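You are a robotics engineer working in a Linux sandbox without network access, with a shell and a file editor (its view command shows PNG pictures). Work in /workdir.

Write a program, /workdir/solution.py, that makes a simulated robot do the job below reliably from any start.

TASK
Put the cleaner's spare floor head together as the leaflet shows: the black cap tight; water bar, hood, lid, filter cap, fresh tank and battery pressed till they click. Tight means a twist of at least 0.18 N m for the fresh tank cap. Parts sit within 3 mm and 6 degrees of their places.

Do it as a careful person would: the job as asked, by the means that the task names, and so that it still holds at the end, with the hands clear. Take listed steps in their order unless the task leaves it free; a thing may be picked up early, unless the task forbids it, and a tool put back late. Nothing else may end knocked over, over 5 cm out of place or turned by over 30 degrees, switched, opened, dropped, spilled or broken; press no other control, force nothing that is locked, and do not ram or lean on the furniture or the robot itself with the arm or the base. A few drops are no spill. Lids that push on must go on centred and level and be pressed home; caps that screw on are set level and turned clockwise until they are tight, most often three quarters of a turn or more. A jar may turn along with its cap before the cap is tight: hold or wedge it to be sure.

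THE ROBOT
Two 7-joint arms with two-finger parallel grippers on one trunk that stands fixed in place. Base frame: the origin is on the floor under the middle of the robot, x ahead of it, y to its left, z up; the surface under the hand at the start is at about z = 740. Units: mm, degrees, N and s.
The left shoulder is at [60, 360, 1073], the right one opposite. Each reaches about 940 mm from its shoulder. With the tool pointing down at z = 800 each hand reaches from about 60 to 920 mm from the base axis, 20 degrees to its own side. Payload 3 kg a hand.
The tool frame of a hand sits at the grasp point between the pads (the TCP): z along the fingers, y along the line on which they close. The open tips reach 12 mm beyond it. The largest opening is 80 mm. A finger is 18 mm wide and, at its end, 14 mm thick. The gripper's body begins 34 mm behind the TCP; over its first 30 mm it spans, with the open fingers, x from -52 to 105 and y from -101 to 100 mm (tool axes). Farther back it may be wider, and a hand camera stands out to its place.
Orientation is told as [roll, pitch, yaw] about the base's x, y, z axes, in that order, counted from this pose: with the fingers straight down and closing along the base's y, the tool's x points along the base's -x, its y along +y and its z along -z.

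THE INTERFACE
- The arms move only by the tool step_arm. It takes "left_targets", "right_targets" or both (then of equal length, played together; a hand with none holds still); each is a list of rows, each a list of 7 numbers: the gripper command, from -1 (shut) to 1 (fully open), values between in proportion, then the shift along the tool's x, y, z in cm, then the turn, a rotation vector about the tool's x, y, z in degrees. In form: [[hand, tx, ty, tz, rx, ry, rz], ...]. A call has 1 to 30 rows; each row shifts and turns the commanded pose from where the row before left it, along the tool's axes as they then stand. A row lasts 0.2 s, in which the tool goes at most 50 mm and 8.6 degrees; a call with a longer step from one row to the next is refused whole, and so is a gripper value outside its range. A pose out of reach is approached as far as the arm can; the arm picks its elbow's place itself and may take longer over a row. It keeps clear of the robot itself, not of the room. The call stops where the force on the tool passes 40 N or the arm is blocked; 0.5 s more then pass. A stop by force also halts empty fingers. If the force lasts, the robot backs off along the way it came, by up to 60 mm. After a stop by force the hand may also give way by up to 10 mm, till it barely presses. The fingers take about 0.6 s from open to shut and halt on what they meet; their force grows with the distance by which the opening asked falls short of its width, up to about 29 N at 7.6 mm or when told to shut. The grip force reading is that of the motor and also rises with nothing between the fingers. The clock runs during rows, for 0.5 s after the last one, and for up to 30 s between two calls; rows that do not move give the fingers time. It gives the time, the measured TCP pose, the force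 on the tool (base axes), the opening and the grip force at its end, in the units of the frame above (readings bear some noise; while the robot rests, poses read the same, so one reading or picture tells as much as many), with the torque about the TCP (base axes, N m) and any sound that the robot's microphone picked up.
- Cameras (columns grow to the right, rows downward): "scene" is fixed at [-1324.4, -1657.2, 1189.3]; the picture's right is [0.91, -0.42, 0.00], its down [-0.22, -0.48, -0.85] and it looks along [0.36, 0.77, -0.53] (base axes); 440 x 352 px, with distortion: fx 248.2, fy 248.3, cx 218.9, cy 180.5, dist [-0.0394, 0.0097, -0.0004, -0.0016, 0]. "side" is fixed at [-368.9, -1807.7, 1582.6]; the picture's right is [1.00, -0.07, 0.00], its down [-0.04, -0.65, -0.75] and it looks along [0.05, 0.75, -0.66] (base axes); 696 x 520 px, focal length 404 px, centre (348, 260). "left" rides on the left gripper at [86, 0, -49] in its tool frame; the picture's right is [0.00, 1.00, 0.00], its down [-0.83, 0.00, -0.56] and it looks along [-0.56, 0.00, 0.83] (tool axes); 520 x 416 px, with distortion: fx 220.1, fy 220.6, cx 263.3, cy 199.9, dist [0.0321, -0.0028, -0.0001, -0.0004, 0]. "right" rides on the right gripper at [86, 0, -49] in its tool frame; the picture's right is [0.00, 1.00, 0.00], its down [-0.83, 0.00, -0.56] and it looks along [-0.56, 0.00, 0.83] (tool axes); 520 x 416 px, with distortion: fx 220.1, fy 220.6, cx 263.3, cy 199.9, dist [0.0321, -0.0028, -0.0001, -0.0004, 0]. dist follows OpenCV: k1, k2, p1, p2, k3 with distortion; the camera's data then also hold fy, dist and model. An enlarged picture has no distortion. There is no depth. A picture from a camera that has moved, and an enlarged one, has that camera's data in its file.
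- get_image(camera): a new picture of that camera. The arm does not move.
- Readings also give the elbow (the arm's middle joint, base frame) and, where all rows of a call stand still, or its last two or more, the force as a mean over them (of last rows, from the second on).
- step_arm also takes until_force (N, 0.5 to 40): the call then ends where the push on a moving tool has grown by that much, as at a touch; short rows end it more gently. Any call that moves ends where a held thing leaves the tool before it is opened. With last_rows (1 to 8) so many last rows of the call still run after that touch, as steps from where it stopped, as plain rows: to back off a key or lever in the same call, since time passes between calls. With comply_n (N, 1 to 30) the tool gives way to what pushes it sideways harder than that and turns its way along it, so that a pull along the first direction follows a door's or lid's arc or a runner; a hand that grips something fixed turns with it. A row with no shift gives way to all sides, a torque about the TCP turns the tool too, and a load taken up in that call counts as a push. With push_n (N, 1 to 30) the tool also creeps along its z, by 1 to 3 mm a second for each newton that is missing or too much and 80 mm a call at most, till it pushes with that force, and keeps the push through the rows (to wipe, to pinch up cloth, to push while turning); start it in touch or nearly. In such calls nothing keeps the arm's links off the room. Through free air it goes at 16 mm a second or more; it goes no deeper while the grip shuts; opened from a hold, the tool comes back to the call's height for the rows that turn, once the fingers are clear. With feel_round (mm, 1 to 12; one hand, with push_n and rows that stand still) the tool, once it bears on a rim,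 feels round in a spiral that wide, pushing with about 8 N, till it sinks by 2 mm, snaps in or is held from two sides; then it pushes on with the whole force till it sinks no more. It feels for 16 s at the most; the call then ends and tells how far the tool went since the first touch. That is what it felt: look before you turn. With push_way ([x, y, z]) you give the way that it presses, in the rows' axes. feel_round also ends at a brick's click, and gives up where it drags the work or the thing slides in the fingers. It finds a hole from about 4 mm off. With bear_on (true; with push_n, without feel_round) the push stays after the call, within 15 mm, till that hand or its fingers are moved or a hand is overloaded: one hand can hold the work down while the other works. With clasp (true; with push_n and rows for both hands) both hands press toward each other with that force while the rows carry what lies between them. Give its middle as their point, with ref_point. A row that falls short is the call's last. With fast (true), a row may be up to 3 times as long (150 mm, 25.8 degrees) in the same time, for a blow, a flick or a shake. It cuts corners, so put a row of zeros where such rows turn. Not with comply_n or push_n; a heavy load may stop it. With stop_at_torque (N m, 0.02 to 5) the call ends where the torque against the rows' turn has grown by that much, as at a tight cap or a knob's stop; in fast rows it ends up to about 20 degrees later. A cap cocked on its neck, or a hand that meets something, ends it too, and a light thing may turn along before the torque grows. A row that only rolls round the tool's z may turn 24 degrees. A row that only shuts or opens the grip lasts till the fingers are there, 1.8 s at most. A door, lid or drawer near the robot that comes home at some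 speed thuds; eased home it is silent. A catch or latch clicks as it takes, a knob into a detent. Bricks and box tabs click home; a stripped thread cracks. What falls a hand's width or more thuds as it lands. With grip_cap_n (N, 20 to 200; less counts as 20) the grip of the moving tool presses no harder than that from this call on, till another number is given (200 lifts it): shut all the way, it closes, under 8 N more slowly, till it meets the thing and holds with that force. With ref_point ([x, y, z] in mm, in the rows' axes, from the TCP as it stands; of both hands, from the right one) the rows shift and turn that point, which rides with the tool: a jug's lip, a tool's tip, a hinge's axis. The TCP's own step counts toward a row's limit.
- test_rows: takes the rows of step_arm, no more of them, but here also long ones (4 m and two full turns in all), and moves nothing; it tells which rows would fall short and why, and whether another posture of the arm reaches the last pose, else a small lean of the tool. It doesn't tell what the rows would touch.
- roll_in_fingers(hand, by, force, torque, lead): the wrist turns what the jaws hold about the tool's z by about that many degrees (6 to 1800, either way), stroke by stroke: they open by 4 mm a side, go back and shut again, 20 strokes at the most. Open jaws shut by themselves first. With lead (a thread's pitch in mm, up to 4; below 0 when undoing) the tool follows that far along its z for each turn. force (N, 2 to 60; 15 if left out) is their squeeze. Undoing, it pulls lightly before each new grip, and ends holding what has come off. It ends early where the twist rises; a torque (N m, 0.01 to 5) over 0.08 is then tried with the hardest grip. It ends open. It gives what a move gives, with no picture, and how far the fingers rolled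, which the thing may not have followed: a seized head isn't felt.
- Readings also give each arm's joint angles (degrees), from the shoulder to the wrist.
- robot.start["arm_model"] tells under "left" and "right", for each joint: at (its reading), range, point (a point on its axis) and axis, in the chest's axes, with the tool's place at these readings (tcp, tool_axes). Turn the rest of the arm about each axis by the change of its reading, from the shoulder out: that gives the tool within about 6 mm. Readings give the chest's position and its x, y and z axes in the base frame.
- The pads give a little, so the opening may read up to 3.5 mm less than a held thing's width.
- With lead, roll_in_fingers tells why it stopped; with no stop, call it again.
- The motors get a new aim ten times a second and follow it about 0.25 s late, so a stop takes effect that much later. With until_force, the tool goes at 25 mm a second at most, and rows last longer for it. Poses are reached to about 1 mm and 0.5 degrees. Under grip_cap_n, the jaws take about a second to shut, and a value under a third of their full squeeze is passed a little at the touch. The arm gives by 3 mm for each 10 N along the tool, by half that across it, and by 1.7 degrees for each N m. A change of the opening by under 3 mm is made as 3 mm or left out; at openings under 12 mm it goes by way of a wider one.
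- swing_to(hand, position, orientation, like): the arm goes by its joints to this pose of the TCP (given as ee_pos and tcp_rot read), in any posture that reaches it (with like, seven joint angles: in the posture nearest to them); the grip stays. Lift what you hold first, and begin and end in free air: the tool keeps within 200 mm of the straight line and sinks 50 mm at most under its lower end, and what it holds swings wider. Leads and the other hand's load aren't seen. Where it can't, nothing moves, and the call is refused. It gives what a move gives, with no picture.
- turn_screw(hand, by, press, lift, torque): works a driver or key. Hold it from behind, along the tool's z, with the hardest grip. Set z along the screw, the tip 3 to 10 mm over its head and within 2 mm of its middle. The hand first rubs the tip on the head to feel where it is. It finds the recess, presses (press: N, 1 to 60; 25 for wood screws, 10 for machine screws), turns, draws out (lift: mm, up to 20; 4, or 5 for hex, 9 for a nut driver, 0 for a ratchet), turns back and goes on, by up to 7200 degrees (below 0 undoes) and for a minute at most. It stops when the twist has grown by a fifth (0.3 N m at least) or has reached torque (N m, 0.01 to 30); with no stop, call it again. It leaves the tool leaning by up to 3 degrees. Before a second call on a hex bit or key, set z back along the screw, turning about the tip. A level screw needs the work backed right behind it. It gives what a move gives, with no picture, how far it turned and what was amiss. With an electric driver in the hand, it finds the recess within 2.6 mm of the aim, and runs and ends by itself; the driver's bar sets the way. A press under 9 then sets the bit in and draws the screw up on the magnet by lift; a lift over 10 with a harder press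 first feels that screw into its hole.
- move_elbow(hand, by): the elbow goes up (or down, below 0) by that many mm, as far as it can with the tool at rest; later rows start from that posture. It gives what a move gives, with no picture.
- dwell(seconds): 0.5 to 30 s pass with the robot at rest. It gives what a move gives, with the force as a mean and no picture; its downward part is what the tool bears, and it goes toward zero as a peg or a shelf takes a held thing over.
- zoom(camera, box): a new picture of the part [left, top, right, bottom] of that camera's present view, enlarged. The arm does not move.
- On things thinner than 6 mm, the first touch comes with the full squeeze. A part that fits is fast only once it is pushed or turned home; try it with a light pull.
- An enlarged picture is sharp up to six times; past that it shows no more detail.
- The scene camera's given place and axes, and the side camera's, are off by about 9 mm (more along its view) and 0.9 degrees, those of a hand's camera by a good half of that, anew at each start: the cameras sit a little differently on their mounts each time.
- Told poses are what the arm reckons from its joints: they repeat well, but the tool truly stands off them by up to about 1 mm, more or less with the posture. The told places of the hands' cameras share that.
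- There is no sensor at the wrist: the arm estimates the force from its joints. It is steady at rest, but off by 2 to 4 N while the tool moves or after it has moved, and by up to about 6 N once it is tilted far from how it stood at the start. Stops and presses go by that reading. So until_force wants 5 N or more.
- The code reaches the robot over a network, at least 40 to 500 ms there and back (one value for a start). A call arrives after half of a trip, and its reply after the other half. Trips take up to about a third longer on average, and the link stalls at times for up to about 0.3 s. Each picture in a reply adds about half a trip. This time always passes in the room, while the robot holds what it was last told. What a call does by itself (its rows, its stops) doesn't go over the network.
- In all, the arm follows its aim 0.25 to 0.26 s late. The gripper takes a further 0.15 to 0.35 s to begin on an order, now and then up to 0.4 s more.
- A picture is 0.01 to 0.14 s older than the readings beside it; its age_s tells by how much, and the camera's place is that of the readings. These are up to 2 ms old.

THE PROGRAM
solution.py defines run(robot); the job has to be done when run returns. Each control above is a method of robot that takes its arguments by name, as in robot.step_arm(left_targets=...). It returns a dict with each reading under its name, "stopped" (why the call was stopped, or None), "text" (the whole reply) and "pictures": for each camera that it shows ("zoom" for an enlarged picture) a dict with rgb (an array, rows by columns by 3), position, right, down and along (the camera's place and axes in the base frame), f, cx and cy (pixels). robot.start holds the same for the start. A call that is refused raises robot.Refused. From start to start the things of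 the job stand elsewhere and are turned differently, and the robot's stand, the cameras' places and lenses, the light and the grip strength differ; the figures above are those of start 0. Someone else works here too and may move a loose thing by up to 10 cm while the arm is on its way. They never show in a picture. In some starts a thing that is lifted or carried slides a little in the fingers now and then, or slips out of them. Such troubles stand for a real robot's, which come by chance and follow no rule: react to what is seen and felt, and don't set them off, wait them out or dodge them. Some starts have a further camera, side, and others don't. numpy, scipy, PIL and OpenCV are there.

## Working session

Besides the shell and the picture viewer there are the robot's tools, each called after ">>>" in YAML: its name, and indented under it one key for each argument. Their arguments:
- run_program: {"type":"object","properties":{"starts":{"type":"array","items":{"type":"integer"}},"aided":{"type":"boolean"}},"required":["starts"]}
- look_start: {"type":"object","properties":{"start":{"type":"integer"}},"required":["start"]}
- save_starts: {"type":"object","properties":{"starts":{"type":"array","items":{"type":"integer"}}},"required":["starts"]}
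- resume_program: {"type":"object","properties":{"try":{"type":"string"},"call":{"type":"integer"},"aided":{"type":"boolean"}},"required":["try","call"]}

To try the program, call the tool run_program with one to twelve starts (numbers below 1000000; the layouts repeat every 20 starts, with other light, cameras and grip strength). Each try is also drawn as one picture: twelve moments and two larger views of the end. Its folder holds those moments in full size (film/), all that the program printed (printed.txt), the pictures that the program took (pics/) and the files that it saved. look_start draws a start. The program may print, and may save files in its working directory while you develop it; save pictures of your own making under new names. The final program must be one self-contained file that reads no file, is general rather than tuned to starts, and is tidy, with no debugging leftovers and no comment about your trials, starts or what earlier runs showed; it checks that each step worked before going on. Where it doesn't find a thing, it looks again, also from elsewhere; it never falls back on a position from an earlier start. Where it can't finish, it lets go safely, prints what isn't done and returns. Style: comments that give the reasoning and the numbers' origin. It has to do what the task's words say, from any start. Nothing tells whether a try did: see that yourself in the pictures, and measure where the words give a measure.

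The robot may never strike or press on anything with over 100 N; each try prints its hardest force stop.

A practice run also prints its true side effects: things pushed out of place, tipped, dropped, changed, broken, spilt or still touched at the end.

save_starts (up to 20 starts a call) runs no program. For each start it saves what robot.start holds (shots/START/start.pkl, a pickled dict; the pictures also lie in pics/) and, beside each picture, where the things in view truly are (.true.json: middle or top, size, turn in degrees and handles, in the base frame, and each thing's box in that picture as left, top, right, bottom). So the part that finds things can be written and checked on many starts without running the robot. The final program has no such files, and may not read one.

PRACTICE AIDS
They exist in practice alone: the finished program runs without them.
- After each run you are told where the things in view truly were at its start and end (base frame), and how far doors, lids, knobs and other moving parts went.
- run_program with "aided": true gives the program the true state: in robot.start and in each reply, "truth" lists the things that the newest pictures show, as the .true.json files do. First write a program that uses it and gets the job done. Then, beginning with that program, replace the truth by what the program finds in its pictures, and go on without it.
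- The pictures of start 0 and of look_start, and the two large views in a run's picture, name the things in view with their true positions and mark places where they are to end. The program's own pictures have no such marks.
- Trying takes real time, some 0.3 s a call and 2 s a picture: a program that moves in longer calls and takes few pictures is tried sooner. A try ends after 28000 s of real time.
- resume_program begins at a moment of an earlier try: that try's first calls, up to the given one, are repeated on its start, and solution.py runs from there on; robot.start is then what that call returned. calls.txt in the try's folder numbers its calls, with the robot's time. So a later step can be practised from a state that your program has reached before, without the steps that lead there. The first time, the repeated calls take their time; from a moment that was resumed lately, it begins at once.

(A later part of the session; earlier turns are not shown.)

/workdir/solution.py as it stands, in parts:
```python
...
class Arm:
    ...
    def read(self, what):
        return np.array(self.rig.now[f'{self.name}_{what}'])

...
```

```bash
cd /workdir && sed -n 1010,1420p solution.py
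```

```text
    lies: tuple = ()        # other ways in which it may be found lying
    falls: tuple = ()       # and after a fall


# In the order of search: large things first, since what is found is ruled out for the rest.
KINDS = dict(
    chassis=Kind('chassis'),
    leaflet=Kind('leaflet'),
    hood=Kind('hood', 1, grips((0, 0, 30.5), 'y', 20, LEANING), 14, press=((0, 0, 38), 0), latches=True,
              falls=[UPSIDE_DOWN]),
    bar=Kind('water bar', 2, grips((0, 0, 21.5), 'y', 14.2), 11, press=((0, 0, 24), 0), latches=True, falls=[ON_SIDE]),
    roller=Kind('roller', 2, grips((0, 0, 2), 'y', 46, gap=6), 32, (13, 15, 17), press=((0, 0, 23), 0)),
    basket=Kind('basket', 2, grips((0, 0, 54), 'y', 9.8), 76, press=((0, 0, 66), 0),
                spare=grips((0, 0, 54), 'y', 9.8, ANY_WAY) + grips((0, 0, 54), 'x', 9.8, ANY_WAY), falls=[ON_FLANK]),
    float=Kind('float', 0, grips((0, 0, 14), 'y', 32), 72, (36, 45),
               spare=grips((0, 0, 14), 'y', 32, ANY_WAY), falls=[ON_SIDE]),
    foam=Kind('foam filter', 0, grips((0, 0, 18), 'y', 34.6), 12.3, (2, 4), press=((0, 0, 22), 0),
              spare=grips((0, 0, 15), 'y', 34.6, ANY_WAY), falls=[ON_SIDE]),
    comb=Kind('comb', 2, grips((0, 0, 24), 'y', 8, gap=6), 10, (5, 7), press=((0, 0, 28), 0), falls=[ON_SIDE]),
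    sieve=Kind('sieve', 0, grips((0, 0, 18), 'y', 32.8), 15, (4.5,), press=((0, 0, 23), 14),
               spare=grips((0, 0, 19), 'y', 32.8, ANY_WAY) + grips((0, 0, 12), 'y', 32.8, ANY_WAY, cost=1),
               falls=[turn('x', 79), UPSIDE_DOWN]),
    filter_cap=Kind('filter cap', 0, grips((0, 0, 15), 'y', 49.4), 22, press=((0, 0, 27), 0), latches=True,
                    spare=grips((0, 0, 17), 'y', 49.4, ANY_WAY) + grips((0, 0, 10), 'y', 49.4, ANY_WAY),
                    falls=[ON_SIDE, UPSIDE_DOWN]),
    # From its flank the tank can be stood up only by its neck: its length is more than the jaws span.
    fresh=Kind('fresh tank', 1, grips((0, 0, 58), 'x', 51.4, LEANING), 18, press=((0, 10, 70), 0), latches=True,
               spare=grips((0, -23, 82), 'y', 33.6, ANY_WAY) + grips((0, 0, 45), 'x', 51.4, ANY_WAY)
               + grips((0, 8, 35), 'z', 70, ANY_WAY, gap=5),
               lies=[ON_FLANK, ON_OTHER_FLANK], falls=[ON_SIDE, turn('x', -90)]),
    battery=Kind('battery', 2, grips((0, 0, 45), 'y', 60.2), 14, (17.5, 21), press=((0, 0, 48), 0), latches=True,
                 spare=grips((0, 0, 30), 'y', 60.2, ANY_WAY) + grips((0, 0, 30), 'x', 44.2, ANY_WAY),
                 falls=[ON_FLANK, ON_SIDE, UPSIDE_DOWN]),
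    lid=Kind('lid', 2, grips((0, 0, 22), 'y', 41.8) + grips((0, 0, 22), 'x', 41.8), 6, press=((0, 0, 27), 22),
             latches=True, falls=[UPSIDE_DOWN]),
    dirty=Kind('dirty tank', 2, grips((0, 0, 64), 'x', 56, LEANING), 18,
               spare=grips((0, 0, 50), 'x', 56, ANY_WAY), falls=[ON_FLANK, ON_SIDE]),
    cap=Kind('black cap', 0, grips((0, 0, 15), 'y', 42), 14, (6,),
             spare=grips((0, 0, 17), 'y', 42, ANY_WAY) + grips((0, 0, 9), 'y', 42, ANY_WAY), falls=[ON_SIDE, UPSIDE_DOWN]),
    wheel=Kind('wheel', 2, grips((0, 0, 14.5), 'x', 16, [0], gap=9), 14, (4, 7, 10, 13, 16), press=((0, 0, 22), 0),
               spare=grips((0, 0, 0), 'y', 44, ANY_WAY), falls=[turn('y', -68)]))

# The leaflet's steps: the part, its place in the chassis' frame, and the part that it sits in. The models'
# own frames give what the leaflet asks besides: teeth up, the hood's stripe and the tank's neck to the front.
STEPS = [('wheel', (92, 116, 22.5), None), ('wheel', (-92, 116, 22.5), None),
         ('roller', (68, -102, 25), None), ('roller', (-68, -102, 25), None),
         ('comb', (68, -67, 22), None), ('comb', (-68, -67, 22), None),
         ('bar', (0, -38, 24), None), ('hood', (0, -94.3, 40), None),
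         ('dirty', (92, 32, 22), None), ('basket', (92, 32, 26), 'dirty'), ('float', (92, 32, 29.8), 'basket'),
         ('lid', (92, 32, 94), 'dirty'), ('foam', (92, 32, 109), 'lid'), ('filter_cap', (92, 32, 109.5), 'lid'),
         ('fresh', (-92, 32, 22), None), ('sieve', (-92, 9, 94.6), 'fresh'), ('cap', (-92, 9, 103.5), 'fresh'),
         ('battery', (0, 14, 22), None)]
PITCH = 3.0                 # of the cap's thread; the place above is where the cap rests before it is turned


class Part:
    def __init__(self, key):
        self.key, self.kind, self.model = key, KINDS[key], MODELS[key]
        self.pose = None            # None while its place is not known
        self.seat = None            # its pose in the chassis' frame, once it is fitted
        self.score = 0              # how well it matched when it was first found
        self.just_found = False     # by a search since the hand last went for it
        self.ruled_out = []         # places where it was taken to be, and was not

    def points(self, every=1):
        return apply(self.pose, self.model.skin[::every])

    @property
    def middle(self):
        return apply(self.pose, self.model.middle)

    def twins(self, place):
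        """The poses that come to the same as this one."""
        if self.key in ('wheel', 'roller'):
            level = unit(np.cross(UP, place[:3, 0]))
            place = pose(place[:3, 3], np.c_[place[:3, 0], level, np.cross(place[:3, 0], level)])
        return [place @ pose(rotation=turn('xz', [roll, yaw])) for roll in (LEANING if self.key == 'wheel' else [0])
                for yaw in np.linspace(0, 360, self.kind.fold or 24, endpoint=False)]

    def turn_between(self, a, b):
        """The least turn, as a vector, from pose a to pose b or a twin of it."""
        if self.key in ('wheel', 'roller'):
            return swing(a[:3, 0], b[:3, 0] * np.sign(a[:3, 0] @ b[:3, 0]))
        if self.kind.fold == 0:
            return swing(a[:3, 2], b[:3, 2])
        return min((rotvec(twin[:3, :3] @ a[:3, :3].T) for twin in self.twins(b)), key=norm)

    def tools_for(self, grip):
        """The tool poses for a grip, with the jaws level: they set a slightly rolled part straight."""
        tools = []
        for tool in (twin @ grip.tool for twin in self.twins(self.pose)):
            if abs(tool[2, 1]) < .4:
                level = spin(swing(tool[:3, 1], unit(tool[:3, 1] * [1, 1, 0]))) @ tool[:3, :3]
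                tools.append(pose(apply(tool, (0, 0, PADS)), level @ turn('xz', grip.slant)) @ pose((0, 0, -PADS)))
        return tools

    def standing(self, xy, rotation):
        """Its pose when it rests on the table in this orientation."""
        skin = self.model.skin @ rotation.T
        return pose(np.r_[xy - (rotation @ self.model.middle)[:2], TABLE - skin[:, 2].min()], rotation)


@dataclass
class Plan:
    cost: float
    part: Part
    arm: Arm
    grip: Grip
    pick: np.ndarray        # the tool's poses
    place: np.ndarray


@dataclass
class Load:
    part: Part
    pose: np.ndarray        # in the tool's frame
    width: float
    origin: np.ndarray      # where it was taken from

    def tool_at(self, tool, place):
        """The tool's pose, nearest to the given one, that brings the part to a place."""
        now = tool @ self.pose
        return pose(place[:3, 3], spin(self.part.turn_between(now, place)) @ now[:3, :3]) @ inv(self.pose)


# ----------------------------------------------------------------------------------------------- the job

SURVEY = dict(left=[(480, 100), (690, 100), (690, 450), (480, 450)], right=[(480, -250), (690, -250)])
WORK_TOP = (230, -560), (1020, 700)     # all that the arms reach, and room for the leaflet behind it
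TALLEST = 92                            # the top of the tallest loose part, over the table
STROKE = 30                             # degrees that the cap is turned in one grip
OFF_PLACE, OFF_TURN = 3, 5              # beyond these a part is not in its place; the task allows 3 and 6


class Job:
    def __init__(self, robot):
        self.rig = Rig(robot)
        self.arms = [Arm(self.rig, name) for name in ('left', 'right')]
        counts = [key for key, _, _ in STEPS]
        self.parts = [Part(key) for key in KINDS for _ in range(counts.count(key) or 1)]
        self.chassis = self.parts[0]
        self.failed = []            # tool poses at which the present step went wrong
        self.laid = None            # the arm that has let go of a part in its seat, and that part
        self.clicks_due = 0         # the count of clicks once the present step is done
        self.ground = None          # outline of where things stood, and so of where there is table

    # ---- what is where

    def cloud(self, but=(), near=None):
        """Points on all known things, or on those within a hand's reach of a place."""
        points = np.concatenate([np.zeros((0, 3))] + [part.points(1 if part.key == 'leaflet' else 3)
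                                                      for part in self.parts if part.pose is not None and part not in but])
        return points if near is None else points[norm(points[:, :2] - near[:2], axis=1) < 280]

    def loose(self, key=None):
        return [part for part in self.parts if part.kind.grips and part.seat is None and key in (None, part.key)]

    def fitted(self):
        return [part for part in self.parts if part is self.chassis or part.seat is not None]

    def move_chassis(self, place):
        self.chassis.pose = place
        for part in self.fitted()[1:]:
            part.pose = place @ part.seat

    # ---- getting about

    def travel(self, arm, goal):
        """Up, over and down, no higher than is needed to pass 20 mm above all that lies by the way."""
        start, way = arm.aim, goal[:2, 3] - arm.aim[:2, 3]
        body = corners(hand_boxes(80)).reshape(-1, 3)
        if arm.load:
            body = np.r_[body, apply(arm.load.pose, arm.load.part.model.skin[::50])]
        height = -np.inf
        if norm(way) > 15 or angle(start, goal) > 10:
            points = self.cloud([arm.load.part] if arm.load else [])
            aside = cKDTree([tool[:2, 3] for tool in arm.route(start, goal, step=15)]).query(points[:, :2])[0]
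            order = np.argsort(aside)
            # On a longer way any loose part may have been put there since it was seen.
            tops = np.maximum.accumulate(np.r_[TABLE + (TALLEST - 10 if norm(way) > 60 else 20), points[order, 2]])
            rolls = range(0, 360, 45) if angle(start, goal) > 30 else [0]
            body = np.concatenate([body @ (end[:3, :3] @ turn('z', roll)).T for end in (start, goal) for roll in rolls])
            height = (tops[np.searchsorted(aside[order], norm(body[:, :2], axis=1) + 15)] + 20 - body[:, 2]).max()
        over = [lifted(end, height - end[2, 3]) for end in (start, goal) if end[2, 3] < height - 1]
        stopped = arm.go(*over, goal, goal)
        if stopped or distance(arm.pose, goal) > 5 or angle(arm.pose, goal) > 4:
            self.failed.append(goal)
            raise Trouble(stopped or 'the arm does not get there')

    def park(self, arm):
        """Take an arm out to its side, over everything. There it is safe to set its posture right."""
        goal = pose((400, 500 * np.sign(arm.shoulder[1]), 1080), DOWN)
        try:
            if distance(arm.pose, goal) > 20:
                self.travel(arm, goal)
        except Trouble:
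            arm.rise(goal[2, 3] - arm.aim[2, 3])
        if arm.askew or distance(arm.pose, goal) > 20:
            arm.swing_to(goal)

    def make_way_for(self, arm):
        for other in self.arms:
            if other is not arm:
                self.park(other)

    def within_reach(self, arm, tool):
        """A pose for looking, shifted as far as the arm's reach and the things about it demand."""
        back = 15 * unit((arm.shoulder - tool[:3, 3]) * [1, 1, 0])
        points = self.cloud([arm.load.part] if arm.load else [], tool[:3, 3])
        for _ in range(25):
            tool = arm.unfolded(tool)
            if clearance(tool, 80, points) < 10:
                tool = shifted(tool, back + 15 * UP)
            elif arm.span(tool) > 2 * FOLDED and arm.solve(shifted(tool, -back)) is None:
                tool = shifted(tool, back)
            else:
                break
        return tool

    # ---- finding things

    def look_down(self, arm, xy, height):
        """A picture from over a point. Leaning the hand by 24 degrees leaves the camera 10 off the vertical."""
        rotation = turn('y', 24) @ DOWN
        arm.opening = arm.opening if arm.load else 80
        self.travel(arm, self.within_reach(arm, pose([*xy, height] - rotation @ MOUNT[:3, 3], rotation)))
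        if arm.mount is MOUNT and not arm.calibrate():
            arm.go(arm.aim @ pose(rotation=turn('z', 30)))      # in other light, against another background
            arm.calibrate()
        view = arm.look()
        if arm.load:
            view.blank(apply(arm.pose @ arm.load.pose, arm.load.part.model.skin[::10]))
        return view

    def survey(self, offset=(0, 0)):
        """Pictures of the whole work top, from where the hand still passes over the leaflet."""
        views = []
        for arm in self.arms:
            self.make_way_for(arm)
            views += [self.look_down(arm, np.add(xy, offset), 1110) for xy in SURVEY[arm.name]]
        return views

    @staticmethod
    def match(model, place, views, spread, reach, fine, hiding=None):
        """Fit a model. Gives its pose, the share of edges met, and a score that counts its colours too."""
        move, met = fit([(model, place)], views, spread, reach, fine, hiding)
        return move @ place, met, met * (colour_match(model, move @ place, views) + .2)

    def best_find(self, part, model, sweep, fallen=False):
        """The likeliest pose of a thing in a sweep, where no other is known to stand, and its score."""
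        free = np.ones((2, *sweep.shape), np.uint8)         # on the table, and on the chassis
        built = self.fitted()
        for other in self.parts:
            if other.pose is not None and other is not part and not (part is self.chassis and other in built):
                for layer in free[:1 if other in built else 2]:
                    cv2.fillConvexPoly(layer, cv2.convexHull(sweep.cells(other.points(7))[:, ::-1].copy()), 0)
        for place in part.ruled_out:
            free[:, norm(sweep.xy - place[:2], axis=2) < 12] = 0
        floor = TABLE + {'chassis': 8, 'leaflet': 0}.get(part.key, TRAY - 1)
        # The leaflet faces the robot; half a turn of a twofold part shows all that there is to see.
        upright = (-140, -40) if part.key == 'leaflet' else (0, {0: 0, 1: 360, 2: 180}[part.kind.fold])
        rests = [LEVEL, *part.kind.lies, *(part.kind.falls if fallen else ())]
        ways = [(rest, level) for rest in rests for level in ((0, 1) if fallen else (0,))]
        scans = [sweep.scan(model, rest, TABLE + 22 if level else floor, upright if rest is LEVEL else (0, 360))
                 for rest, level in ways]
        scores = np.array([score * (free[1] > free[0] if level else free[0]) for (score, _), (_, level) in zip(scans, ways)])
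        finds, top = [(0, None)], scores.max()
        for _ in range(6 if fallen else 3):
            way, i, j = np.unravel_index(scores.argmax(), scores.shape)
            score, place = scores[way, i, j], scans[way][1](i, j)
            if score <= max(.6 * top, 0):
                break
            scores[way, max(i - 4, 0):i + 5, max(j - 4, 0):j + 5] = 0
            tilt, yaw = 6 if fallen else 1.5, min(10, 300 / norm(model.size))
            # Only its stripe tells the hood's front from its back.
            for guess in [place, place @ pose(rotation=turn('z', 180))][:2 if part.key == 'hood' else 1]:
                found, _, quality = self.match(model, guess, sweep.views, (3, 3, 2, tilt, tilt, yaw), 8, .6)
                # Things mostly stand as they are fitted, and some look much the same upside down.
                finds.append((quality * score ** .5 * (1 if ways[way][0] is LEVEL else .87), found))
        return max(finds, key=lambda find: find[0])

    def find_all(self, parts, fallen=False, offset=(0, 0)):
        sweep = Sweep(self.survey(offset), *WORK_TOP)
        for part in parts:
            part.pose = None
        for part in parts:
            score, part.pose = self.best_find(part, part.model, sweep, fallen)
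            part.score = part.score or score

    def sweep_round(self, arm, place):
        """Three nearer pictures about a place. A thing may have been moved by 100 mm, or have rolled."""
        self.make_way_for(arm)
        views = [self.look_down(arm, place[:2] + offset, 1030) for offset in ((-10, -70), (90, 0), (-10, 70))]
        return Sweep(views, place[:2] - 240, place[:2] + 240)

    def find_again(self, arm, part, fallen=False):
        """Look for a part about where it last was; failing that, everywhere and lying any way."""
        sweep = self.sweep_round(arm, part.middle)
        score, part.pose = self.best_find(part, part.model, sweep, fallen)
        enough = max(.6 * part.score, .11)      # chance likenesses score up to about 0.1
        if score < enough and not fallen:
            score, part.pose = self.best_find(part, part.model, sweep, True)
        if score < enough:
            self.find_all([part], True, (-40, 50))
        part.just_found = True

    def find_chassis_again(self, arm):
        built = [solid.at(part.seat[:3, 3], part.seat[:3, :3]) for part in self.fitted()[1:] for solid in part.model.solids]
        sweep = self.sweep_round(arm, self.chassis.middle)
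        score, place = self.best_find(self.chassis, Model(self.chassis.model.solids + built, 1.5), sweep)
        if score < .1:
            raise Trouble('the chassis is not to be seen')
        self.move_chassis(place)

    def look_over(self, arm, part, near, unlike=None):
        """A close picture of a part, with the hand 75 mm over it and turned as near as may be to a pose.
        A long part goes across the picture, so that both its ends show."""
        spot = np.r_[part.middle[:2], max(part.points(10)[:, 2].max() + 75, TABLE + TALLEST + 20)]
        yaws = np.arange(0, 360, 30) + np.degrees(np.arctan2(-near[0, 1], near[1, 1]))
        if part.model.size[0] > 99:
            yaws = np.degrees(np.arctan2(part.pose[1, 0], part.pose[0, 0])) + np.array([90, -90, 60, -60, 120, -120])
        tools = [arm.unfolded(pose(spot, turn('z', yaw) @ DOWN)) for yaw in yaws]
        tools = [tool for tool in tools if unlike is None or angle(tool, unlike) > 75]
        points = self.cloud((), spot)
        options = [(angle(tool, near) / 100 + 3 * abs(tool[:3, 0] @ part.pose[:3, 0]) * (part.model.size[0] > 99), tool)
                   for tool in tools if clearance(tool, 80, points) > 5]
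        tool = self.easiest(arm, options, 0)[1]
        arm.opening = 80
        self.travel(arm, self.within_reach(arm, min(tools, key=lambda t: angle(t, near))) if tool is None else tool)
        return arm.look(np.r_[part.points(20), part.middle + (CORNERS - .5) * [110, 110, 0]])

    def sight(self, arm, part, near):
        """Make sure of a part just before it is taken, for it may have been moved."""
        model, believed, just_found, part.just_found = part.model, part.pose, part.just_found, False
        views, hiding = [self.look_over(arm, part, near)], self.cloud([part], part.middle)
        place, met, score = self.match(model, believed, views, (3, 3, 1, 1, 1, 3), 8, .3, hiding)
        if part.key == 'hood':
            other, _, better = self.match(model, place @ pose(rotation=turn('z', 180)), views, (2, 2, 1, 1, 1, 1), 6, .3, hiding)
            if better > 1.1 * score and met > .36:
                part.pose = other
                raise Trouble('it lies the other way round')
        # Pushed along its length a part still meets most edges, but its colour is missing at one end.
        long = model.size.argmax()
        along, end = model.skin[:, long], min(20, model.size[long] / 5)
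        ends = [colour_match(model, place, views, region) for region in (along < along.min() + end, along > along.max() - end)]
        whole = model.size[long] < 70 or min(ends) > .4 * colour_match(model, place, views)
        if met > .36 and score > .17 and whole and distance(place, believed) < 5:
            part.pose = place
        elif not just_found or met < .28:
            if just_found:
                part.ruled_out.append(part.middle)
            self.find_again(arm, part)
            raise Trouble('it is not where it was')
        return views

    def sight_chassis(self, view, about):
        """Correct the chassis' pose by all of the assembly that shows. Gives the share met and the shift."""
        hiding, things = self.cloud((), about), [(part.model, part.pose) for part in self.fitted()]
        move, met = fit(things, [view], (2, 2, .7, .2, .2, 1), 6, .2, hiding, pose(about))
        self.move_chassis(move @ self.chassis.pose)
        return met, norm(apply(move, about) - about)

    # ---- planning

    def easiest(self, arm, options, headroom):
        """Of (cost, tool pose) options, the cheapest once the arm's strain is added: a long reach, and a
        wrist near the end of its roll. It has to reach so much higher too."""
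        best = np.inf, None
        for cost, tool in sorted(options, key=lambda option: option[0]):
            if cost >= best[0]:
                break
            joints = arm.solve(tool)
            if joints is not None and arm.solve(lifted(tool, headroom), joints) is not None:
                cost += (max(0, norm(tool[:2, 3] - arm.shoulder[:2]) - 550) / 150) ** 2
                cost += ((joints[6] - arm.limits[6].mean()) / 160) ** 4
                cost += 15 * sum(norm(tool[:2, 3] - bad[:2, 3]) < 30 and angle(tool, bad) < 12 for bad in self.failed)
                best = min(best, (cost, tool), key=lambda option: option[0])
        return best

    @staticmethod
    def with_room(options, opening, points):
        """The options at which the hand fits and leans by 63 degrees at most. Tightness and lean cost more."""
        rated = [(cost, tool, clearance(tool, opening, points)) for cost, tool in options if tool[2, 2] < -.45]
        return [(cost + 12 / room + 20 * (1 + tool[2, 2]), tool) for cost, tool, room in rated if room > .5]

    def plan(self, part, goals, choice, ignoring=()):
        """The best way to take a part to one of some (cost, pose) goals in one grip, or None."""
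        here, there = (self.cloud([part, *ignoring], place[:3, 3]) for place in (part.pose, goals[0][1]))
        plans = []
        for grip in choice[::1 if part.kind.fold == 1 else 2]:      # a twin stands for the hand turned round
            places = [(cost, goal @ grip.tool) for cost, goal in goals if (goal @ grip.tool)[2, 2] < -.45]
            picks = places and self.with_room([(0, tool) for tool in part.tools_for(grip)], grip.span + 3, here)
            if picks and grip.span < 75 and gap_to_points(grip.tool, grip.width + 7, part.model.skin[::3]) > .5:
                places = self.with_room(places, grip.width + 6, there)
                for arm in self.arms:
                    (a, pick), (b, place) = self.easiest(arm, picks, 90), self.easiest(arm, places, part.kind.mouth + 40)
                    if np.isfinite(a + b):
                        plans.append(Plan(a + b + grip.cost, part, arm, grip, pick, place))
        return min(plans, key=lambda plan: plan.cost, default=None)

    def plan_fitting(self, part, seat, ignoring=()):
        drops, twins = part.kind.drops, part.twins(self.chassis.pose @ seat)
        goals = [(.3 * (drop - drops[0]), lifted(twin, drop)) for drop in drops for twin in twins]
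        return self.plan(part, goals, part.kind.grips, ignoring)

    def free_spots(self, part, sweep, count=5):
        """Some places, well apart, where the table or a tray is bare and flat enough to set a part on."""
        radius = norm(part.model.size[:2]) / 2
        inside = np.zeros(sweep.shape, np.uint8)
        cv2.fillConvexPoly(inside, cv2.convexHull(sweep.cells(self.ground)[:, ::-1].copy()), 1)
        room = cKDTree(self.cloud([part])[::5, :2]).query(sweep.xy)[0] - radius
```

```bash
cd /workdir && sed -n 1420,1850p solution.py
```

```text
        room = cKDTree(self.cloud([part])[::5, :2]).query(sweep.xy)[0] - radius
        span = int(2 * min(radius, 60) / sweep.CELL) + 3
        rough = cv2.dilate(cv2.blur(abs(sweep.edges(1, None)).astype(np.float32), (3, 3)), np.ones((span, span)))
        cost = 10 * rough + 20 / np.clip(room, 1, 80) + norm(sweep.xy - self.chassis.middle[:2], axis=2) / 400
        cost[(inside == 0) | (room < 10)] = np.inf
        for _ in range(count):
            if np.isfinite(cost.min()):
                spot = sweep.xy[np.unravel_index(cost.argmin(), cost.shape)]
                cost[norm(sweep.xy - spot, axis=2) < 90] = np.inf
                yield spot

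    def plan_aside(self, part, spot, rest=LEVEL, onward=None, ignoring=()):
        """A plan to set a part on a spot, resting so, and turned so that onward() finds a plan from there."""
        def plan_for(goals):
            return self.plan(part, goals, part.kind.grips, ignoring) or self.plan(part, goals, part.kind.spare, ignoring)
        places = [lifted(part.standing(spot, turn('z', yaw) @ rest), TRAY + 1) for yaw in range(0, 360, 30)]
        plan, now, goals = plan_for([(0, place) for place in places]), part.pose, []
        if not (plan and onward):
            return plan
        for part.pose in places:
            goals += [(later.cost, part.pose) for later in [onward()] if later]
        part.pose = now
        return plan_for(goals) if goals else None

    def plans_to_help(self, part, seat):
        """For a part that no one grip brings to its seat: stand it on a free spot, where either hand can
        grip it anew; else lay it there so that it can be stood up; else move a neighbour out of the way;
        else draw it out of its corner with a slanted grip."""
        sweep = Sweep(self.survey(), *WORK_TOP)
        spots, lying = list(self.free_spots(part, sweep)), part.pose[:3, :3]
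        for spot in spots:
            yield self.plan_aside(part, spot, LEVEL, lambda: self.plan_fitting(part, seat))
        for rest in (*part.kind.lies, *part.kind.falls):
            for spot in spots[:3] if lying[2, 2] < .7 and rest[2, 2] > lying[2, 2] - .3 else ():
                yield self.plan_aside(part, spot, rest, lambda: self.plan_aside(part, spot))
        others = [other for other in self.loose() if other is not part and other.pose is not None]
        others.sort(key=lambda other: norm(other.points(9) - part.middle, axis=1).min())
        for count, other in enumerate(others[:5], 1):
            gone = others[:count]       # the one whose going makes room is surely in the way
            if self.plan_fitting(part, seat, gone) or any(self.plan_aside(part, spot, ignoring=gone) for spot in spots[:2]):
                for spot in self.free_spots(other, sweep):
                    if norm(spot - part.middle[:2]) > 150:
                        yield self.plan_aside(other, spot)
        for spot in spots[:3]:
            goals = [(0, lifted(part.standing(spot, turn('z', yaw) @ lying), TRAY + 1)) for yaw in range(0, 360, 45)]
            yield self.plan(part, goals, slanted([*part.kind.grips, *part.kind.spare]))

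    # ---- taking and setting down

    def pick(self, plan):
        arm, part, grip = plan.arm, plan.part, plan.grip
        self.make_way_for(arm)
        views = self.sight(arm, part, plan.pick)
        goal = min(part.tools_for(grip), key=lambda tool: angle(tool, plan.pick), default=plan.pick)
        for other in self.loose():      # close neighbours are measured in the same picture
            if other is not part and other.pose is not None and clearance(goal, grip.span + 14, other.points(3)) < 4:
                place, met, _ = self.match(other.model, other.pose, views, (2, 2, 1, 1, 1, 2), 6, .3, self.cloud([other]))
                other.pose = place if met > .4 else other.pose
        # Where there is little room the fingers go down the middle of it.
        points = self.cloud([part], part.middle)
        gap = max(np.arange(grip.gap, 1.2, -.5), key=lambda gap: min(gap, clearance(goal, grip.span + 2 * gap, points)))
        arm.opening = opening = min(80, grip.span + 2 * gap)
        if clearance(goal, opening, points) < .3:
            raise Trouble('there is no room for the hand')
        self.travel(arm, lifted(goal, 55))
        if arm.lower(goal) > 4:
            arm.rise(40)
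            self.failed.append(goal)
            self.find_again(arm, part)
            if len(self.failed) > 1:
                self.find_all([other for other in self.loose() if other is not part])
            raise Trouble('the hand met something on its way down')
        # The foam is only nipped, so that it stays nearly round. The pads give, so a width reads 1 mm short.
        arm.grip(grip.width - 4 if part.key == 'foam' else 0)
        if arm.read('finger_force') < 1 or abs(arm.read('grip_width') + 1 - grip.width) > (12 if part.key == 'foam' else 4):
            arm.grip(opening)
            arm.rise(60)
            self.failed.append(goal)
            self.find_again(arm, part)
            raise Trouble('the jaws did not close on it')
        # The jaws centre and straighten the part; along the pads it stays where it was.
        offset = (inv(arm.pose) @ goal)[:3, 3] * [1, 0, 1]
        arm.load = Load(part, pose(offset) @ inv(grip.tool), grip.width, goal @ inv(grip.tool))
        arm.rise(30)

    def let_go(self, arm):
        load, arm.load = arm.load, None
        load.part.pose = arm.pose @ load.pose
        arm.grip(load.width + 7)
        arm.rise(45)

    def set_down(self, arm, goal):
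        """Set the load down at a tool pose; the table may be a tray's thickness lower."""
        self.travel(arm, lifted(goal, 30))
        arm.lower(lifted(goal, -TRAY - 2))
        self.let_go(arm)

    def weigh_grip(self, arm, view, about):
        """Measure how the part lies in the fingers. It can slide and swing only along the pads."""
        load, tool = arm.load, arm.pose
        part, hiding = load.part, self.cloud([load.part], about)
        model = MODELS.get('nipped_' + part.key, part.model)

        def measure(guess, spread, reach):
            move, met = fit([(model, guess)], [view], spread, reach, .2, hiding, tool)
            return move @ guess, met
        close = (2, .4, 1.5, 1, 3, 1), 7
        place, met = measure(tool @ load.pose, *close)
        slid, better = measure(measure(tool @ load.pose, (6, .4, 6, 1, 9, 1), 20)[0], *close)
        if better > met + .08:
            place, met = slid, better
        if met < .3:
            raise Trouble('it does not show in the fingers as it should')
        part.pose, load.pose = place, inv(tool) @ place

    def line_up(self, arm, seat, holder, drop, aside):
        """Bring the load over its seat. Both are measured in one picture, so the errors of arm and camera
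        cancel. Gives the tool's pose for letting go, and leaves the part 3 mm over the seat's mouth."""
        load, searched = arm.load, False
        part, entry = load.part, max(load.part.kind.mouth - drop, 0)
        goal = load.tool_at(arm.aim, lifted(self.chassis.pose @ seat, drop))
        for _ in range(5):
            tool, about = arm.pose, (self.chassis.pose @ seat)[:3, 3]
            part.pose = tool @ load.pose
            view = arm.look(np.r_[part.points(20), about + (CORNERS - .5) * [110, 110, 0]])
            self.weigh_grip(arm, view, about)
            met, shift = self.sight_chassis(view, about)
            place = self.chassis.pose @ seat
            if (met < .33 or shift > 4.5) and not searched:
                searched = True
                self.find_chassis_again(arm)
                self.travel(arm, lifted(load.tool_at(goal, lifted(self.chassis.pose @ seat, drop)), entry + 18))
                continue
            if holder:          # it has about a mm of play in its own seat
                move, met = fit([(holder.model, holder.pose)], [view], (.6, .6, .3, .3, .3, .5), 3, .2, self.cloud((), about))
                place = move @ place if met > .4 else place
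            goal = load.tool_at(tool, lifted(place, drop))
            if norm((goal - tool)[:2, 3]) < 4 and angle(goal, tool) < 4:
                break
            arm.go(lifted(goal, entry + 18), step=10)
        points = self.cloud([part], about)
        extra = next((dz for dz in (0, 2, 4) if clearance(lifted(goal, dz), load.width + 6, points) > .3), None)
        if extra is None:
            raise Trouble('it has slid so far that the hand has no room')
        goal = goal @ pose((aside, 0, 0))
        arm.go(lifted(goal, entry + 8), step=10)
        arm.settle(lifted(goal, max(entry + 3, extra)))
        return lifted(goal, extra)

    def push(self, arm, part, height):
        """Press straight down, harder step by step, until the part clicks or, if it has no catch, until the
        tool is down at a height. Under load the arm also strains sideways, so each step eases that off."""
        def home():
            return self.rig.clicks >= self.clicks_due if part.kind.latches else arm.pose[2, 3] < height + 1
        down = (-arm.pose[2, :3]).tolist()
        for force in (11, 15, 19, 23, 27, 30, 30) if part.kind.latches else (12, 16):       # catches take up to 25 N
            if not home():
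                ease = .8 * GIVE_ACROSS * arm.read('force') * [1, 1, 0] @ arm.aim[:3, :3]
                arm.send([[*ease, 0, 0, 0]] + [STILL] * 5, push_n=force, push_way=down)
        if part.kind.latches and not home():        # the reading may run a few N high
            arm.go(*[lifted(arm.aim, -5 * GIVE_ALONG)] * 4)
        pressed = home() and arm.pose[2, 3] < height + OFF_PLACE + 1
        arm.go(lifted(arm.pose, -.5))
        return pressed

    def press(self, arm, part, seat):
        """Press a part that lies in its seat home with the fingertips."""
        point, opening = part.kind.press
        spot = apply(self.chassis.pose @ seat, point) + 12 * UP        # the tips reach 12 mm beyond the TCP
        tools = [(0, pose(spot, turn('z', yaw) @ DOWN)) for yaw in range(0, 360, 10)]
        options = self.with_room(tools, opening, self.cloud([part], spot))
        for arm in sorted(self.arms, key=lambda other: other is not arm):
            tool = self.easiest(arm, [(cost + angle(tool, arm.aim) / 90, tool) for cost, tool in options], 40)[1]
            if tool is not None:
                self.make_way_for(arm)
                arm.opening = opening
                self.travel(arm, lifted(tool, part.kind.mouth + 12))
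                arm.grip(opening)
                # A catch that gives under a hand that is still going lets the hard fingertips strike home.
                arm.lower(lifted(tool, -3 if part.kind.latches else -1), step=1.5)
                home = self.push(arm, part, spot[2])
                arm.rise(35)
                return home
        return False

    def insert(self, plan, seat, holder):
        """Put the load in its seat and let go."""
        arm, kind = plan.arm, plan.part.kind
        drop = (plan.place @ inv(plan.grip.tool))[2, 3] - (self.chassis.pose @ seat)[2, 3]
        hover = max(kind.mouth - drop, 0) + 18
        # Where the fingers can follow it in, a part is pressed as it is held, which keeps it level.
        pressed = kind.latches and drop < 1
        self.travel(arm, lifted(plan.place, hover))
        # The camera looks at a slant along the tool's x, so that is where a miss most likely lies.
        # Feeling for the hole drags at the work, and comes last.
        for aside, feel in ((0, False), (.6, False), (-.6, False), (0, True), (0, True)):
            goal = self.line_up(arm, seat, holder, drop, aside)
            short = arm.lower(goal)
            # A catch begins to hold back up to 8 mm before home, and the foam rubs in its ring.
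            allowed = max(9 - drop, 2.5) if kind.latches else 6 if plan.part.key == 'foam' else 2.5
            if feel and short > allowed and arm.pose[2, 2] < -.97:
                arm.send([STILL] * 3, push_n=9, feel_round=3)
                arm.go(arm.pose)
                short = arm.pose[2, 3] - goal[2, 3]
            clicked = pressed and short < allowed and self.push(arm, plan.part, goal[2, 3])
            if clicked or arm.pose[2, 3] - goal[2, 3] < (2.5 if pressed else allowed):
                self.let_go(arm)
                return
            arm.go(lifted(arm.pose, hover - short), step=5)
        self.failed.append(plan.place)
        raise Trouble('it does not go in')

    # ---- proving

    def inspect(self, arm, part, seat, both_ways=False):
        """Tell whether a part sits in its place, and leave its pose as measured. It is fitted once as held
        by its seat and once as free; a second view, from another side, settles any doubt."""
        views, first = [], None
        for _ in range(2):
            part.pose = self.chassis.pose @ seat
            about = part.pose[:3, 3]
            views.append(self.look_over(arm, part, arm.aim, first))
            first = arm.aim
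            self.sight_chassis(views[-1], about)
            due, hiding = self.chassis.pose @ seat, self.cloud([part], about)
            place, met, score = self.match(part.model, due, views, (.7, .7, 3, 2, 2, 2), 8, .2, hiding)
            free = self.match(part.model, lifted(due, 4), views, (5, 5, 6, 7, 7, 4), 18, .4, hiding)[0]
            free, better, _ = self.match(part.model, free, views, (1.5, 1.5, 1.5, 2, 2, 2), 6, .2, hiding)
            if better > met + .05:
                place, met = free, better
            part.pose, part.just_found = place, met > .36
            sits = met > .36 and distance(place, due) < OFF_PLACE and norm(part.turn_between(place, due)) < OFF_TURN
            if sits and not both_ways:
                break
        return sits

    def see_home(self, arm, part, seat):
        """Make sure of a part that was let go in its seat; press it if it has to click, or sits high."""
        kind, part.pose = part.kind, self.chassis.pose @ seat
        if (kind.latches or part.key == 'foam') and self.press(arm, part, seat) and kind.latches:
            return
        for chances in (1, 0):
            if self.inspect(arm, part, seat, both_ways=part.key == 'cap') and not kind.latches:
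                return
            due = self.chassis.pose @ seat
            centred = part.just_found and norm((part.pose - due)[:2, 3]) < 4 and norm(part.turn_between(part.pose, due)) < 12
            if not (chances and centred and kind.press):
                break
            if self.press(arm, part, seat) and kind.latches:
                return
        self.laid = None
        if not part.just_found:
            self.find_again(arm, part, fallen=True)
        raise Trouble('it does not sit in its place')

    def first_stroke(self, arm, cap):
        """The tool's pose at the start of a stroke, about the cap's measured axis. Half a mm sideways tips
        the tank out of its catch, but only across its width: so the jaws close along its length, and turn
        only a little to either side of that."""
        spot = apply(cap.pose, cap.kind.grips[0].tool[:3, 3])
        points, options = self.cloud([cap], spot), []
        for yaw in range(0, 360, 15):
            tools = [pose(spot, self.chassis.pose[:3, :3] @ turn('z', yaw + by * STROKE) @ DOWN) for by in (.5, 0, -.5)]
            room = min(clearance(lifted(tool, -3 * PITCH), 52, points) for tool in tools)
            if room > 2 and arm.solve(tools[-1]) is not None:
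                options.append((12 / room + 10 * abs(np.sin(np.radians(yaw))), tools[0]))
        return self.easiest(arm, options, 45)[1]

    def screw_on(self, arm, cap):
        """Turn the cap clockwise, stroke by stroke, until it bears well over the 0.18 N m asked."""
        for arm in sorted(self.arms, key=lambda other: other is not arm):
            start = self.first_stroke(arm, cap)
            if start is not None:
                break
        else:
            raise Unfinished('there is no room to turn the black cap')
        self.make_way_for(arm)
        arm.opening, turned, borne, rows = 52, 0, [], round(STROKE / 7.5)
        self.travel(arm, lifted(start, 30))
        arm.lower(start)

        def centred():
            """The shut jaws draw the hand onto the cap's axis, and so tell where that is along their line."""
            closing = arm.pose[:3, 1] * [1, 1, 0]
            return shifted(start, .5 * closing * (closing @ (arm.pose - start)[:3, 3]))
        while turned < 1500 and len(borne) < 60:        # up to a turn to find the thread, and two in it
            arm.settle(lifted(start, -PITCH * max(turned - 180, 0) / 360))
            idle = arm.read('torque')[2]
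            arm.grip(0, squeeze=20)         # slowly, or the first pad to arrive jolts the tank
            if abs(arm.read('grip_width') - 41) > 4:
                break
            start = centred()
            # The hand follows the thread, and a mm more (3 N) to keep the cap in it.
            stroke = [[0, 0, (PITCH * STROKE / 360 + 1) / rows, 0, 0, 7.5]] * rows
            stopped = arm.send(stroke, stop_at_torque=.3, grip_cap_n=200)
            start = centred()
            # The reading errs by up to 0.15 N m after a move, so 0.45 is aimed at, in two readings running.
            twists = [arm.read('torque')[2] - idle]
            while (stopped or twists[0] > .25) and len(twists) < 9 and np.mean(twists[-2:]) < .45:
                arm.send([[0, 0, 0, 0, 0, 3.5], STILL, STILL])
                twists.append(arm.read('torque')[2] - idle)
            turned += angle(arm.pose, start)
            held = arm.read('torque')[2]
            arm.grip(52)
            borne.append((held - arm.read('torque')[2] + np.mean(twists[-2:])) / 2)
            if borne[-1] > .38 or len(borne) > 2 and min(borne[-3:]) > .26:
                arm.rise(45)
                return
        arm.grip(52)
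        arm.rise(45)
        self.laid = None        # it has not found the thread, so it is set on anew
        raise Trouble('the cap does not come tight')

    # ---- the steps

    def bring(self, key, seat, holder):
        """Take a part of this kind to its seat or a move nearer to that, from wherever things now are."""
        for part in self.loose(key):
            if part.pose is None:
                self.find_all([part], True, (30, -50))
        parts = [part for part in self.loose(key) if part.pose is not None]
        # A part that has already been brought to the chassis comes first.
        there = [part for part in parts if norm(part.middle - apply(self.chassis.pose, seat[:3, 3])) < 80]
        plans = [plan for plan in (self.plan_fitting(part, seat) for part in there or parts) if plan]
        if not plans:
            plan = next((plan for part in there or parts for plan in self.plans_to_help(part, seat) if plan), None)
            if not plan:
                self.find_all(self.loose(), True, (-40, 50))
                raise Trouble('no grip is found for it')
            self.pick(plan)
            self.set_down(plan.arm, plan.place)
            return
        plan = min(plans, key=lambda plan: plan.cost)
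        self.pick(plan)
        try:
            self.insert(plan, seat, holder)
        except Dropped:
            if norm((plan.arm.pose @ plan.arm.load.pose - self.chassis.pose @ seat)[:2, 3]) > 10:
                raise
            self.let_go(plan.arm)       # it fell straight into its seat, or onto it
        self.laid = plan.arm, plan.part

    def attempt(self, key, seat, holder):
        """One go at a step. Gives the part if it ends fitted."""
        if not self.laid:
            self.bring(key, seat, holder)
        if not self.laid:
            return None
        arm, part = self.laid
        if not (part.kind.latches and self.rig.clicks >= self.clicks_due):
            self.see_home(arm, part, seat)
        if key == 'cap':
            self.screw_on(arm, part)
            seat[2, 3] -= 2 * PITCH
        return part

    def recover(self):
        """Make ready after some trouble: set a held part back, look for a lost one, straighten the arms."""
        for arm in self.arms:
            if arm.load:
                try:
                    arm.rise(5)
                    self.set_down(arm, arm.load.tool_at(arm.aim, arm.load.origin))
                except Dropped:
                    part = arm.load.part
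                    self.let_go(arm)
                    self.find_again(arm, part, fallen=True)
            if arm.askew:
                self.park(arm)

    def close_catches(self):
        """A catch that was heard to let go is pressed home again. Most likely it is the latest one."""
        for part in self.fitted()[::-1] * 2:
            if part.kind.latches and self.rig.clicks < self.clicks_due:
                with suppress(Trouble):
                    self.press(self.arms[0], part, part.seat)
        if self.rig.clicks < self.clicks_due:
            raise Unfinished('a catch has let go and does not take again')

    def do_step(self, key, place, inside):
        holder = next((part for part in self.parts if part.key == inside), None)
        self.clicks_due, self.failed, self.laid = self.rig.clicks + KINDS[key].latches, [], None
        reason = 'it needs too many grips'
        for _ in range(12):
            seat = pose(place)
            try:
                self.recover()
                part = self.attempt(key, seat, holder)
            except Trouble as trouble:
                part, reason = None, str(trouble)
            if part:
                part.seat, part.pose = seat, self.chassis.pose @ seat
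                return
        raise Unfinished(reason)

    def begin(self):
        self.find_all(self.parts)
        if self.chassis.pose is None:
            self.find_all(self.parts, offset=(-40, 50))
        if self.chassis.pose is None:
            raise Unfinished('the chassis is not found')
        self.ground = np.array([part.middle for part in self.loose() + [self.chassis] if part.pose is not None])

    def withdraw(self):
        """Set down whatever is held, and take both hands well clear."""
        for arm in self.arms:
            if arm.load:
                with suppress(Trouble):
                    self.set_down(arm, arm.load.tool_at(arm.aim, arm.load.origin))
            if arm.load:        # then just where it is
                with suppress(Trouble):
                    arm.lower(lifted(arm.pose, TABLE + 20 - arm.pose[2, 3]))
                self.let_go(arm)
        for arm in self.arms:
            with suppress(Trouble):
                self.park(arm)


def run(robot):
    job, done = Job(robot), 0
    try:
        job.begin()
        for step in STEPS:
            job.do_step(*step)
            job.close_catches()
            done += 1
    except (Unfinished, Trouble) as reason:
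        print(f'Stopped: {reason}. Not fitted: ' + ', '.join(KINDS[key].name for key, _, _ in STEPS[done:]) + '.')
    job.withdraw()
```

```bash
cd /workdir && ls dev | head -80; cat dev/ed.py; cat build.py; free -m; nproc; ls tries 2>/dev/null | tail -5; ls
```

```text
Mleft.pkl
Mright.pkl
__pycache__
arm.py
ba.py
ba2.py
bias.py
cal1.py
cal2.py
cal_chassis.pkl
cal_finger.pkl
core.py
data.py
delta18.pkl
e.py
ed.py
ex.py
final_v1.py
found.pkl
found_107.pkl
found_119.pkl
geo.py
gt.pkl
harness.py
hooks.py
job.py
job_before_strokes.py
m_chassis.py
m_parts.py
mont.py
mv.sh
o1.txt
o2.txt
ov.py
p_chassis.pkl
p_left2.pkl
p_left3.pkl
p_right.pkl
p_right2.pkl
parts.py
pfit.py
rec.py
see.py
sheet.py
sheet0.png
sheet1.png
sheet2.png
sheet3.png
sheet4.png
sol.py
summ.py
t.png
t.py
t2.png
t2.py
t3.py
t_find.py
t_mover.py
t_new.py
t_plan.py
t_state.py
t_survey.py
tab.py
tri.py
vw.py
x_pop.py
x_reach.py
def sub(f,a,b,n=1):
    f='/workdir/src/'+dict(G='1_geometry',S='2_shapes',V='3_vision',A='4_arm',P='5_parts',J='6_job')[f]+'.py'
    s=open(f).read(); assert s.count(a)>=1,(f,a); assert n==0 or s.count(a)==1,('many',a); open(f,'w').write(s.replace(a,b))
def between(f,a,b,new):
    f='/workdir/src/'+dict(G='1_geometry',S='2_shapes',V='3_vision',A='4_arm',P='5_parts',J='6_job')[f]+'.py'
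    s=open(f).read(); assert s.count(a)==1,(s.count(a),a); i=s.index(a); j=s.index(b,i+1) if b else len(s); open(f,'w').write(s[:i]+new+s[j:])
"""python3 build.py dev [RUN/state_N.pkl] | final"""
import sys,glob,re
L=''.join(open(f).read() for f in sorted(glob.glob('/workdir/src/[0-9]_*.py'))).split('\n')
dev='\n'.join(l for l in L if not l.endswith('#FINAL'))
head="import sys; sys.path.insert(0,'/workdir/dev')\nimport hooks\nfrom hooks import attach,say,show,debug,keep,restore\n"
tail="\nhooks.G.update(globals())\n"
open('/workdir/dev/sol.py','w').write(head+dev+tail)
if sys.argv[1]=='final': open('/workdir/solution.py','w').write('\n'.join(re.sub(r'\s*#FINAL$','',l) for l in L if not l.endswith('#DEV')))
elif sys.argv[1]=='dev': open('/workdir/solution.py','w').write(head+dev+tail+(f"hooks.resume({sys.argv[2]!r})\n" if len(sys.argv)>2 and sys.argv[2]!='-' else '')+(open(sys.argv[3]).read() if len(sys.argv)>3 else ''))
               total        used        free      shared  buff/cache   available
Mem:            3984         276        3793          13          76        3707
Swap:              0           0           0
2
build.py
dev
pics
runs
shots
solution.py
src
start0
```

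```bash
cd /workdir && cat dev/t_survey.py; echo ------; cat dev/t_find.py; echo -----; cat dev/harness.py | head -60; ls runs | tail -30; ls runs/034_start64 | head; du -sh runs; df -h /workdir | tail -1
```

```text
from data import *
from see import *
import time
SEG,DD=pickle.load(open('dev/cal_finger.pkl','rb')); GT=pickle.load(open('dev/gt.pkl','rb'))
I=np.eye(3)
REST=dict(chassis=[(I,360)],leaflet=[(I,100)],hood=[(I,360)],bar=[(I,180)],roller=[(I,180)],basket=[(I,180)],float=[(I,0)],foam=[(I,0)],comb=[(I,180)],sieve=[(I,0)],vent=[(I,0)],fresh=[(I,360),(turn('y',90),360),(turn('y',-90),360)],battery=[(I,180)],lid=[(I,180)],dirty=[(I,180)],cap=[(I,0)],wheel=[(I,180)])
ims=[];ST={};OUT={}
for n in eval(sys.argv[1]):
    V=[view(r,DD[n,r['hand']]) for r in recs(n) if r['tag'][0]=='s']
    for v in V: hand_mask(v,tool(v.rec),80); v.cast=white_balance(v)
    t0=time.time(); sw=Sweep(V,(250,-520),(900,680)); free=np.ones(sw.shape,np.uint8); found=[]
    for k,rests in REST.items():
        m=MODELS[k]; t=time.time(); maps=[sw.scan(m,R,{'chassis':748,'leaflet':740}.get(k,743),p,-90 if k=='leaflet' else 0) for R,p in rests]; t1=time.time()-t
        for cnt in range(2 if k in('wheel','roller','comb') else 1):
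            S=np.array([s*free for s,_ in maps]); C=[]
            for _ in range(3):
                r,i,j=np.unravel_index(S.argmax(),S.shape); s0=S[r,i,j]; T=maps[r][1](i,j); S[r,max(i-4,0):i+5,max(j-4,0):j+5]=0
                if C and s0<.5*C[0][1]: break
                for T in ([T,T@pose(R=turn('z',180))] if k=='hood' else [T]):
                    T,p=fit(m,T,V,(3,3,2,1.5,1.5,min(10,300/np.linalg.norm(m.hi-m.mid))),8,.6)
                    h=hue_match(m,T,V); C.append((p*(h+.2)*s0**.5,s0,p,h,T))
            C.sort(key=lambda c:-c[0]); T=C[0][-1]; found.append((k,T))
            ij=((apply(T,m.skin)[:,:2]-sw.lo)/sw.cell).round().astype(np.int32)[:,::-1]; cv2.fillConvexPoly(free,cv2.convexHull(ij.copy()),0)
            err=[np.linalg.norm(G[:3,3]-T[:3,3]) for g,G in GT[n] if g==k]
            ST.setdefault(k,[]).append([*C[0][:4],max([c[0] for c in C if np.linalg.norm(c[-1][:3,3]-T[:3,3])>15]+[0])/C[0][0] if cnt or k not in('wheel','roller','comb') else 0])
            if (err and min(err)>3 and k!='chassis') or (k=='leaflet' and n==119): print(n,f'{k:8s}',*[np.array(c[1:4]) for c in C],'err',np.round(min(err+[999]),1),vec(T))
    OUT[n]=found
    for v in (V[3],V[5]):
        im=None
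        for k,T in found: im=draw(v,MODELS[k],T,im)
        im[~v.free]//=2; ims.append(im[:330,60:460])
montage(ims,6,'dev/t.png',.85)
for k,a in ST.items(): print(f'{k:8s}',np.min(a,0)[:4],np.median(a,0)[:4],np.max(a,0)[4].round(2))
pickle.dump(OUT,open('dev/found.pkl','wb'))
------
import sys; sys.path.insert(0,'/workdir/dev')
from t_new import *
import io,contextlib
OUT={}
for n in eval(sys.argv[1]):
    J=job_for(n); V=views_of(n); J.survey=lambda offset=0:V; t=time.time(); hooks.S['rb']=None
    with contextlib.redirect_stdout(io.StringIO()): J.begin()
    out=[]
    for p in J.parts:
        e=min([distance(G,p.pose) for g,G in GT[n] if g=={'filter_cap':'vent'}.get(p.key,p.key)]+[99])
        if (4<e<99) or p.score<.18 or p.model.bold: out.append(f'{p.key} e{e:.0f} s{p.score:.2f}')
    OUT[n]=[p.pose for p in J.parts]; print(n,f'{time.time()-t:.0f}s',*out,sep=' | ',flush=True)
pickle.dump(OUT,open(f'/workdir/dev/found_{n}.pkl','wb'))
-----
"""practice harness: records calls and overlays"""
import sys,os,pickle,traceback,time; sys.path.insert(0,'/workdir/dev')
import numpy as np,cv2
np.set_printoptions(suppress=True,precision=2,linewidth=200)
from rec import Rec
def attach(job,robot,verbose=1):
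    rb=Rec(robot,verbose); n=[0]
    def debug(tag,v,items):
        im=None
        for k,(m,T) in enumerate(items): im=job.draw(v,m,T,im,col=(0,0,255) if k==0 or len(items)>2 else (0,255,255))
        cv2.putText(im,f'{n[0]} #{rb.n} {tag}',(3,14),0,.5,(255,255,255),1); rb.log[-1].setdefault('fits',[]).append((tag,v.T,[([k for k in job.MODELS if job.MODELS[k] is m][0],T) for m,T in items])); cv2.imwrite(f'ov_{n[0]:03d}.jpg',im); n[0]+=1
    job.debug=debug
    t0=time.time()
    def say(*a):
        print(*a,file=rb.file,flush=True)
        if verbose: print(*a)
    job.say=say; rb.clock=lambda:round(time.time()-t0)
    return rb

def save_state(J,rb):
    pickle.dump(dict(now={k:v for k,v in J.rig.now.items() if k!='pictures'},pictures=rb.start['pictures'],parts=[{k:v for k,v in vars(p).items() if k not in('kind','model')} for p in J.parts],arms=[(a.mount,a.cast,a.opening) for a in J.arms],n=rb.n),open(f'state_{rb.n}.pkl','wb'))
    print(f'[state {rb.n}, {rb.clock()} s]',file=rb.file)
def load_state(job,rb,path):
    import glob; S=pickle.load(open(glob.glob('/workdir/runs/'+path)[0],'rb')); rb.start={**S['now'],**rb.start,'pictures':S['pictures']}; rb.state.update(S['now']); rb.n=S['n']; J=job.Job(rb)
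    for p,d in zip(J.parts,S['parts']): vars(p).update(d)
    for a,x in zip(J.arms,S['arms']): a.mount,a.cast,a.opening=x
    return J
025_start31
025_start33
025_start39
026_start22
026_start30
026_start31
026_start32
026_start33
026_start34
027_start22
028_start33
029_start22
030_start22
031_start41
031_start43
031_start46
031_start47
031_start48
031_start49
032_start41
033_start55
033_start56
034_start57
034_start58
034_start60
034_start62
034_start64
034_start65
034_start67
034_start71
calls.txt
film
film.png
moves.txt
ov_000.jpg
ov_001.jpg
ov_002.jpg
ov_003.jpg
ov_004.jpg
ov_005.jpg
3.7G	runs
/dev/vda        252G  5.2G   76G   7% /
```

```bash
cd /workdir && python3 - <<'E'
import ast,re,collections
s=open('solution.py').read()
t=ast.parse(s)
names=collections.Counter(re.findall(r'[A-Za-z_]\w*',s))
defs=set()
for n in ast.walk(t):
    if isinstance(n,(ast.FunctionDef,ast.ClassDef)): defs.add(n.name)
    if isinstance(n,ast.Name) and isinstance(n.ctx,ast.Store): defs.add(n.id)
    if isinstance(n,ast.alias): defs.add(n.asname or n.name)
    if isinstance(n,ast.Attribute) and isinstance(n.ctx,ast.Store): defs.add(n.attr)
    if isinstance(n,ast.arg): defs.add(n.arg)
print([d for d in defs if names[d]<2])
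# locals stored but never loaded
for f in ast.walk(t):
    if isinstance(f,ast.FunctionDef):
        st={n.id for n in ast.walk(f) if isinstance(n,ast.Name) and isinstance(n.ctx,ast.Store)}|{a.arg for a in f.args.args}
        ld={n.id for n in ast.walk(f) if isinstance(n,ast.Name) and isinstance(n.ctx,ast.Load)}
        u=st-ld-{'_','self'}
        if u: print(f.name,u)
# attributes stored, never loaded
st={n.attr for n in ast.walk(t) if isinstance(n,ast.Attribute) and isinstance(n.ctx,ast.Store)}
ld={n.attr for n in ast.walk(t) if isinstance(n,ast.Attribute) and isinstance(n.ctx,ast.Load)}
print(st-ld)
E
awk 'length>120{c++}END{print c}' solution.py
```

```text
[]
inspect {'score'}
set()
25
```

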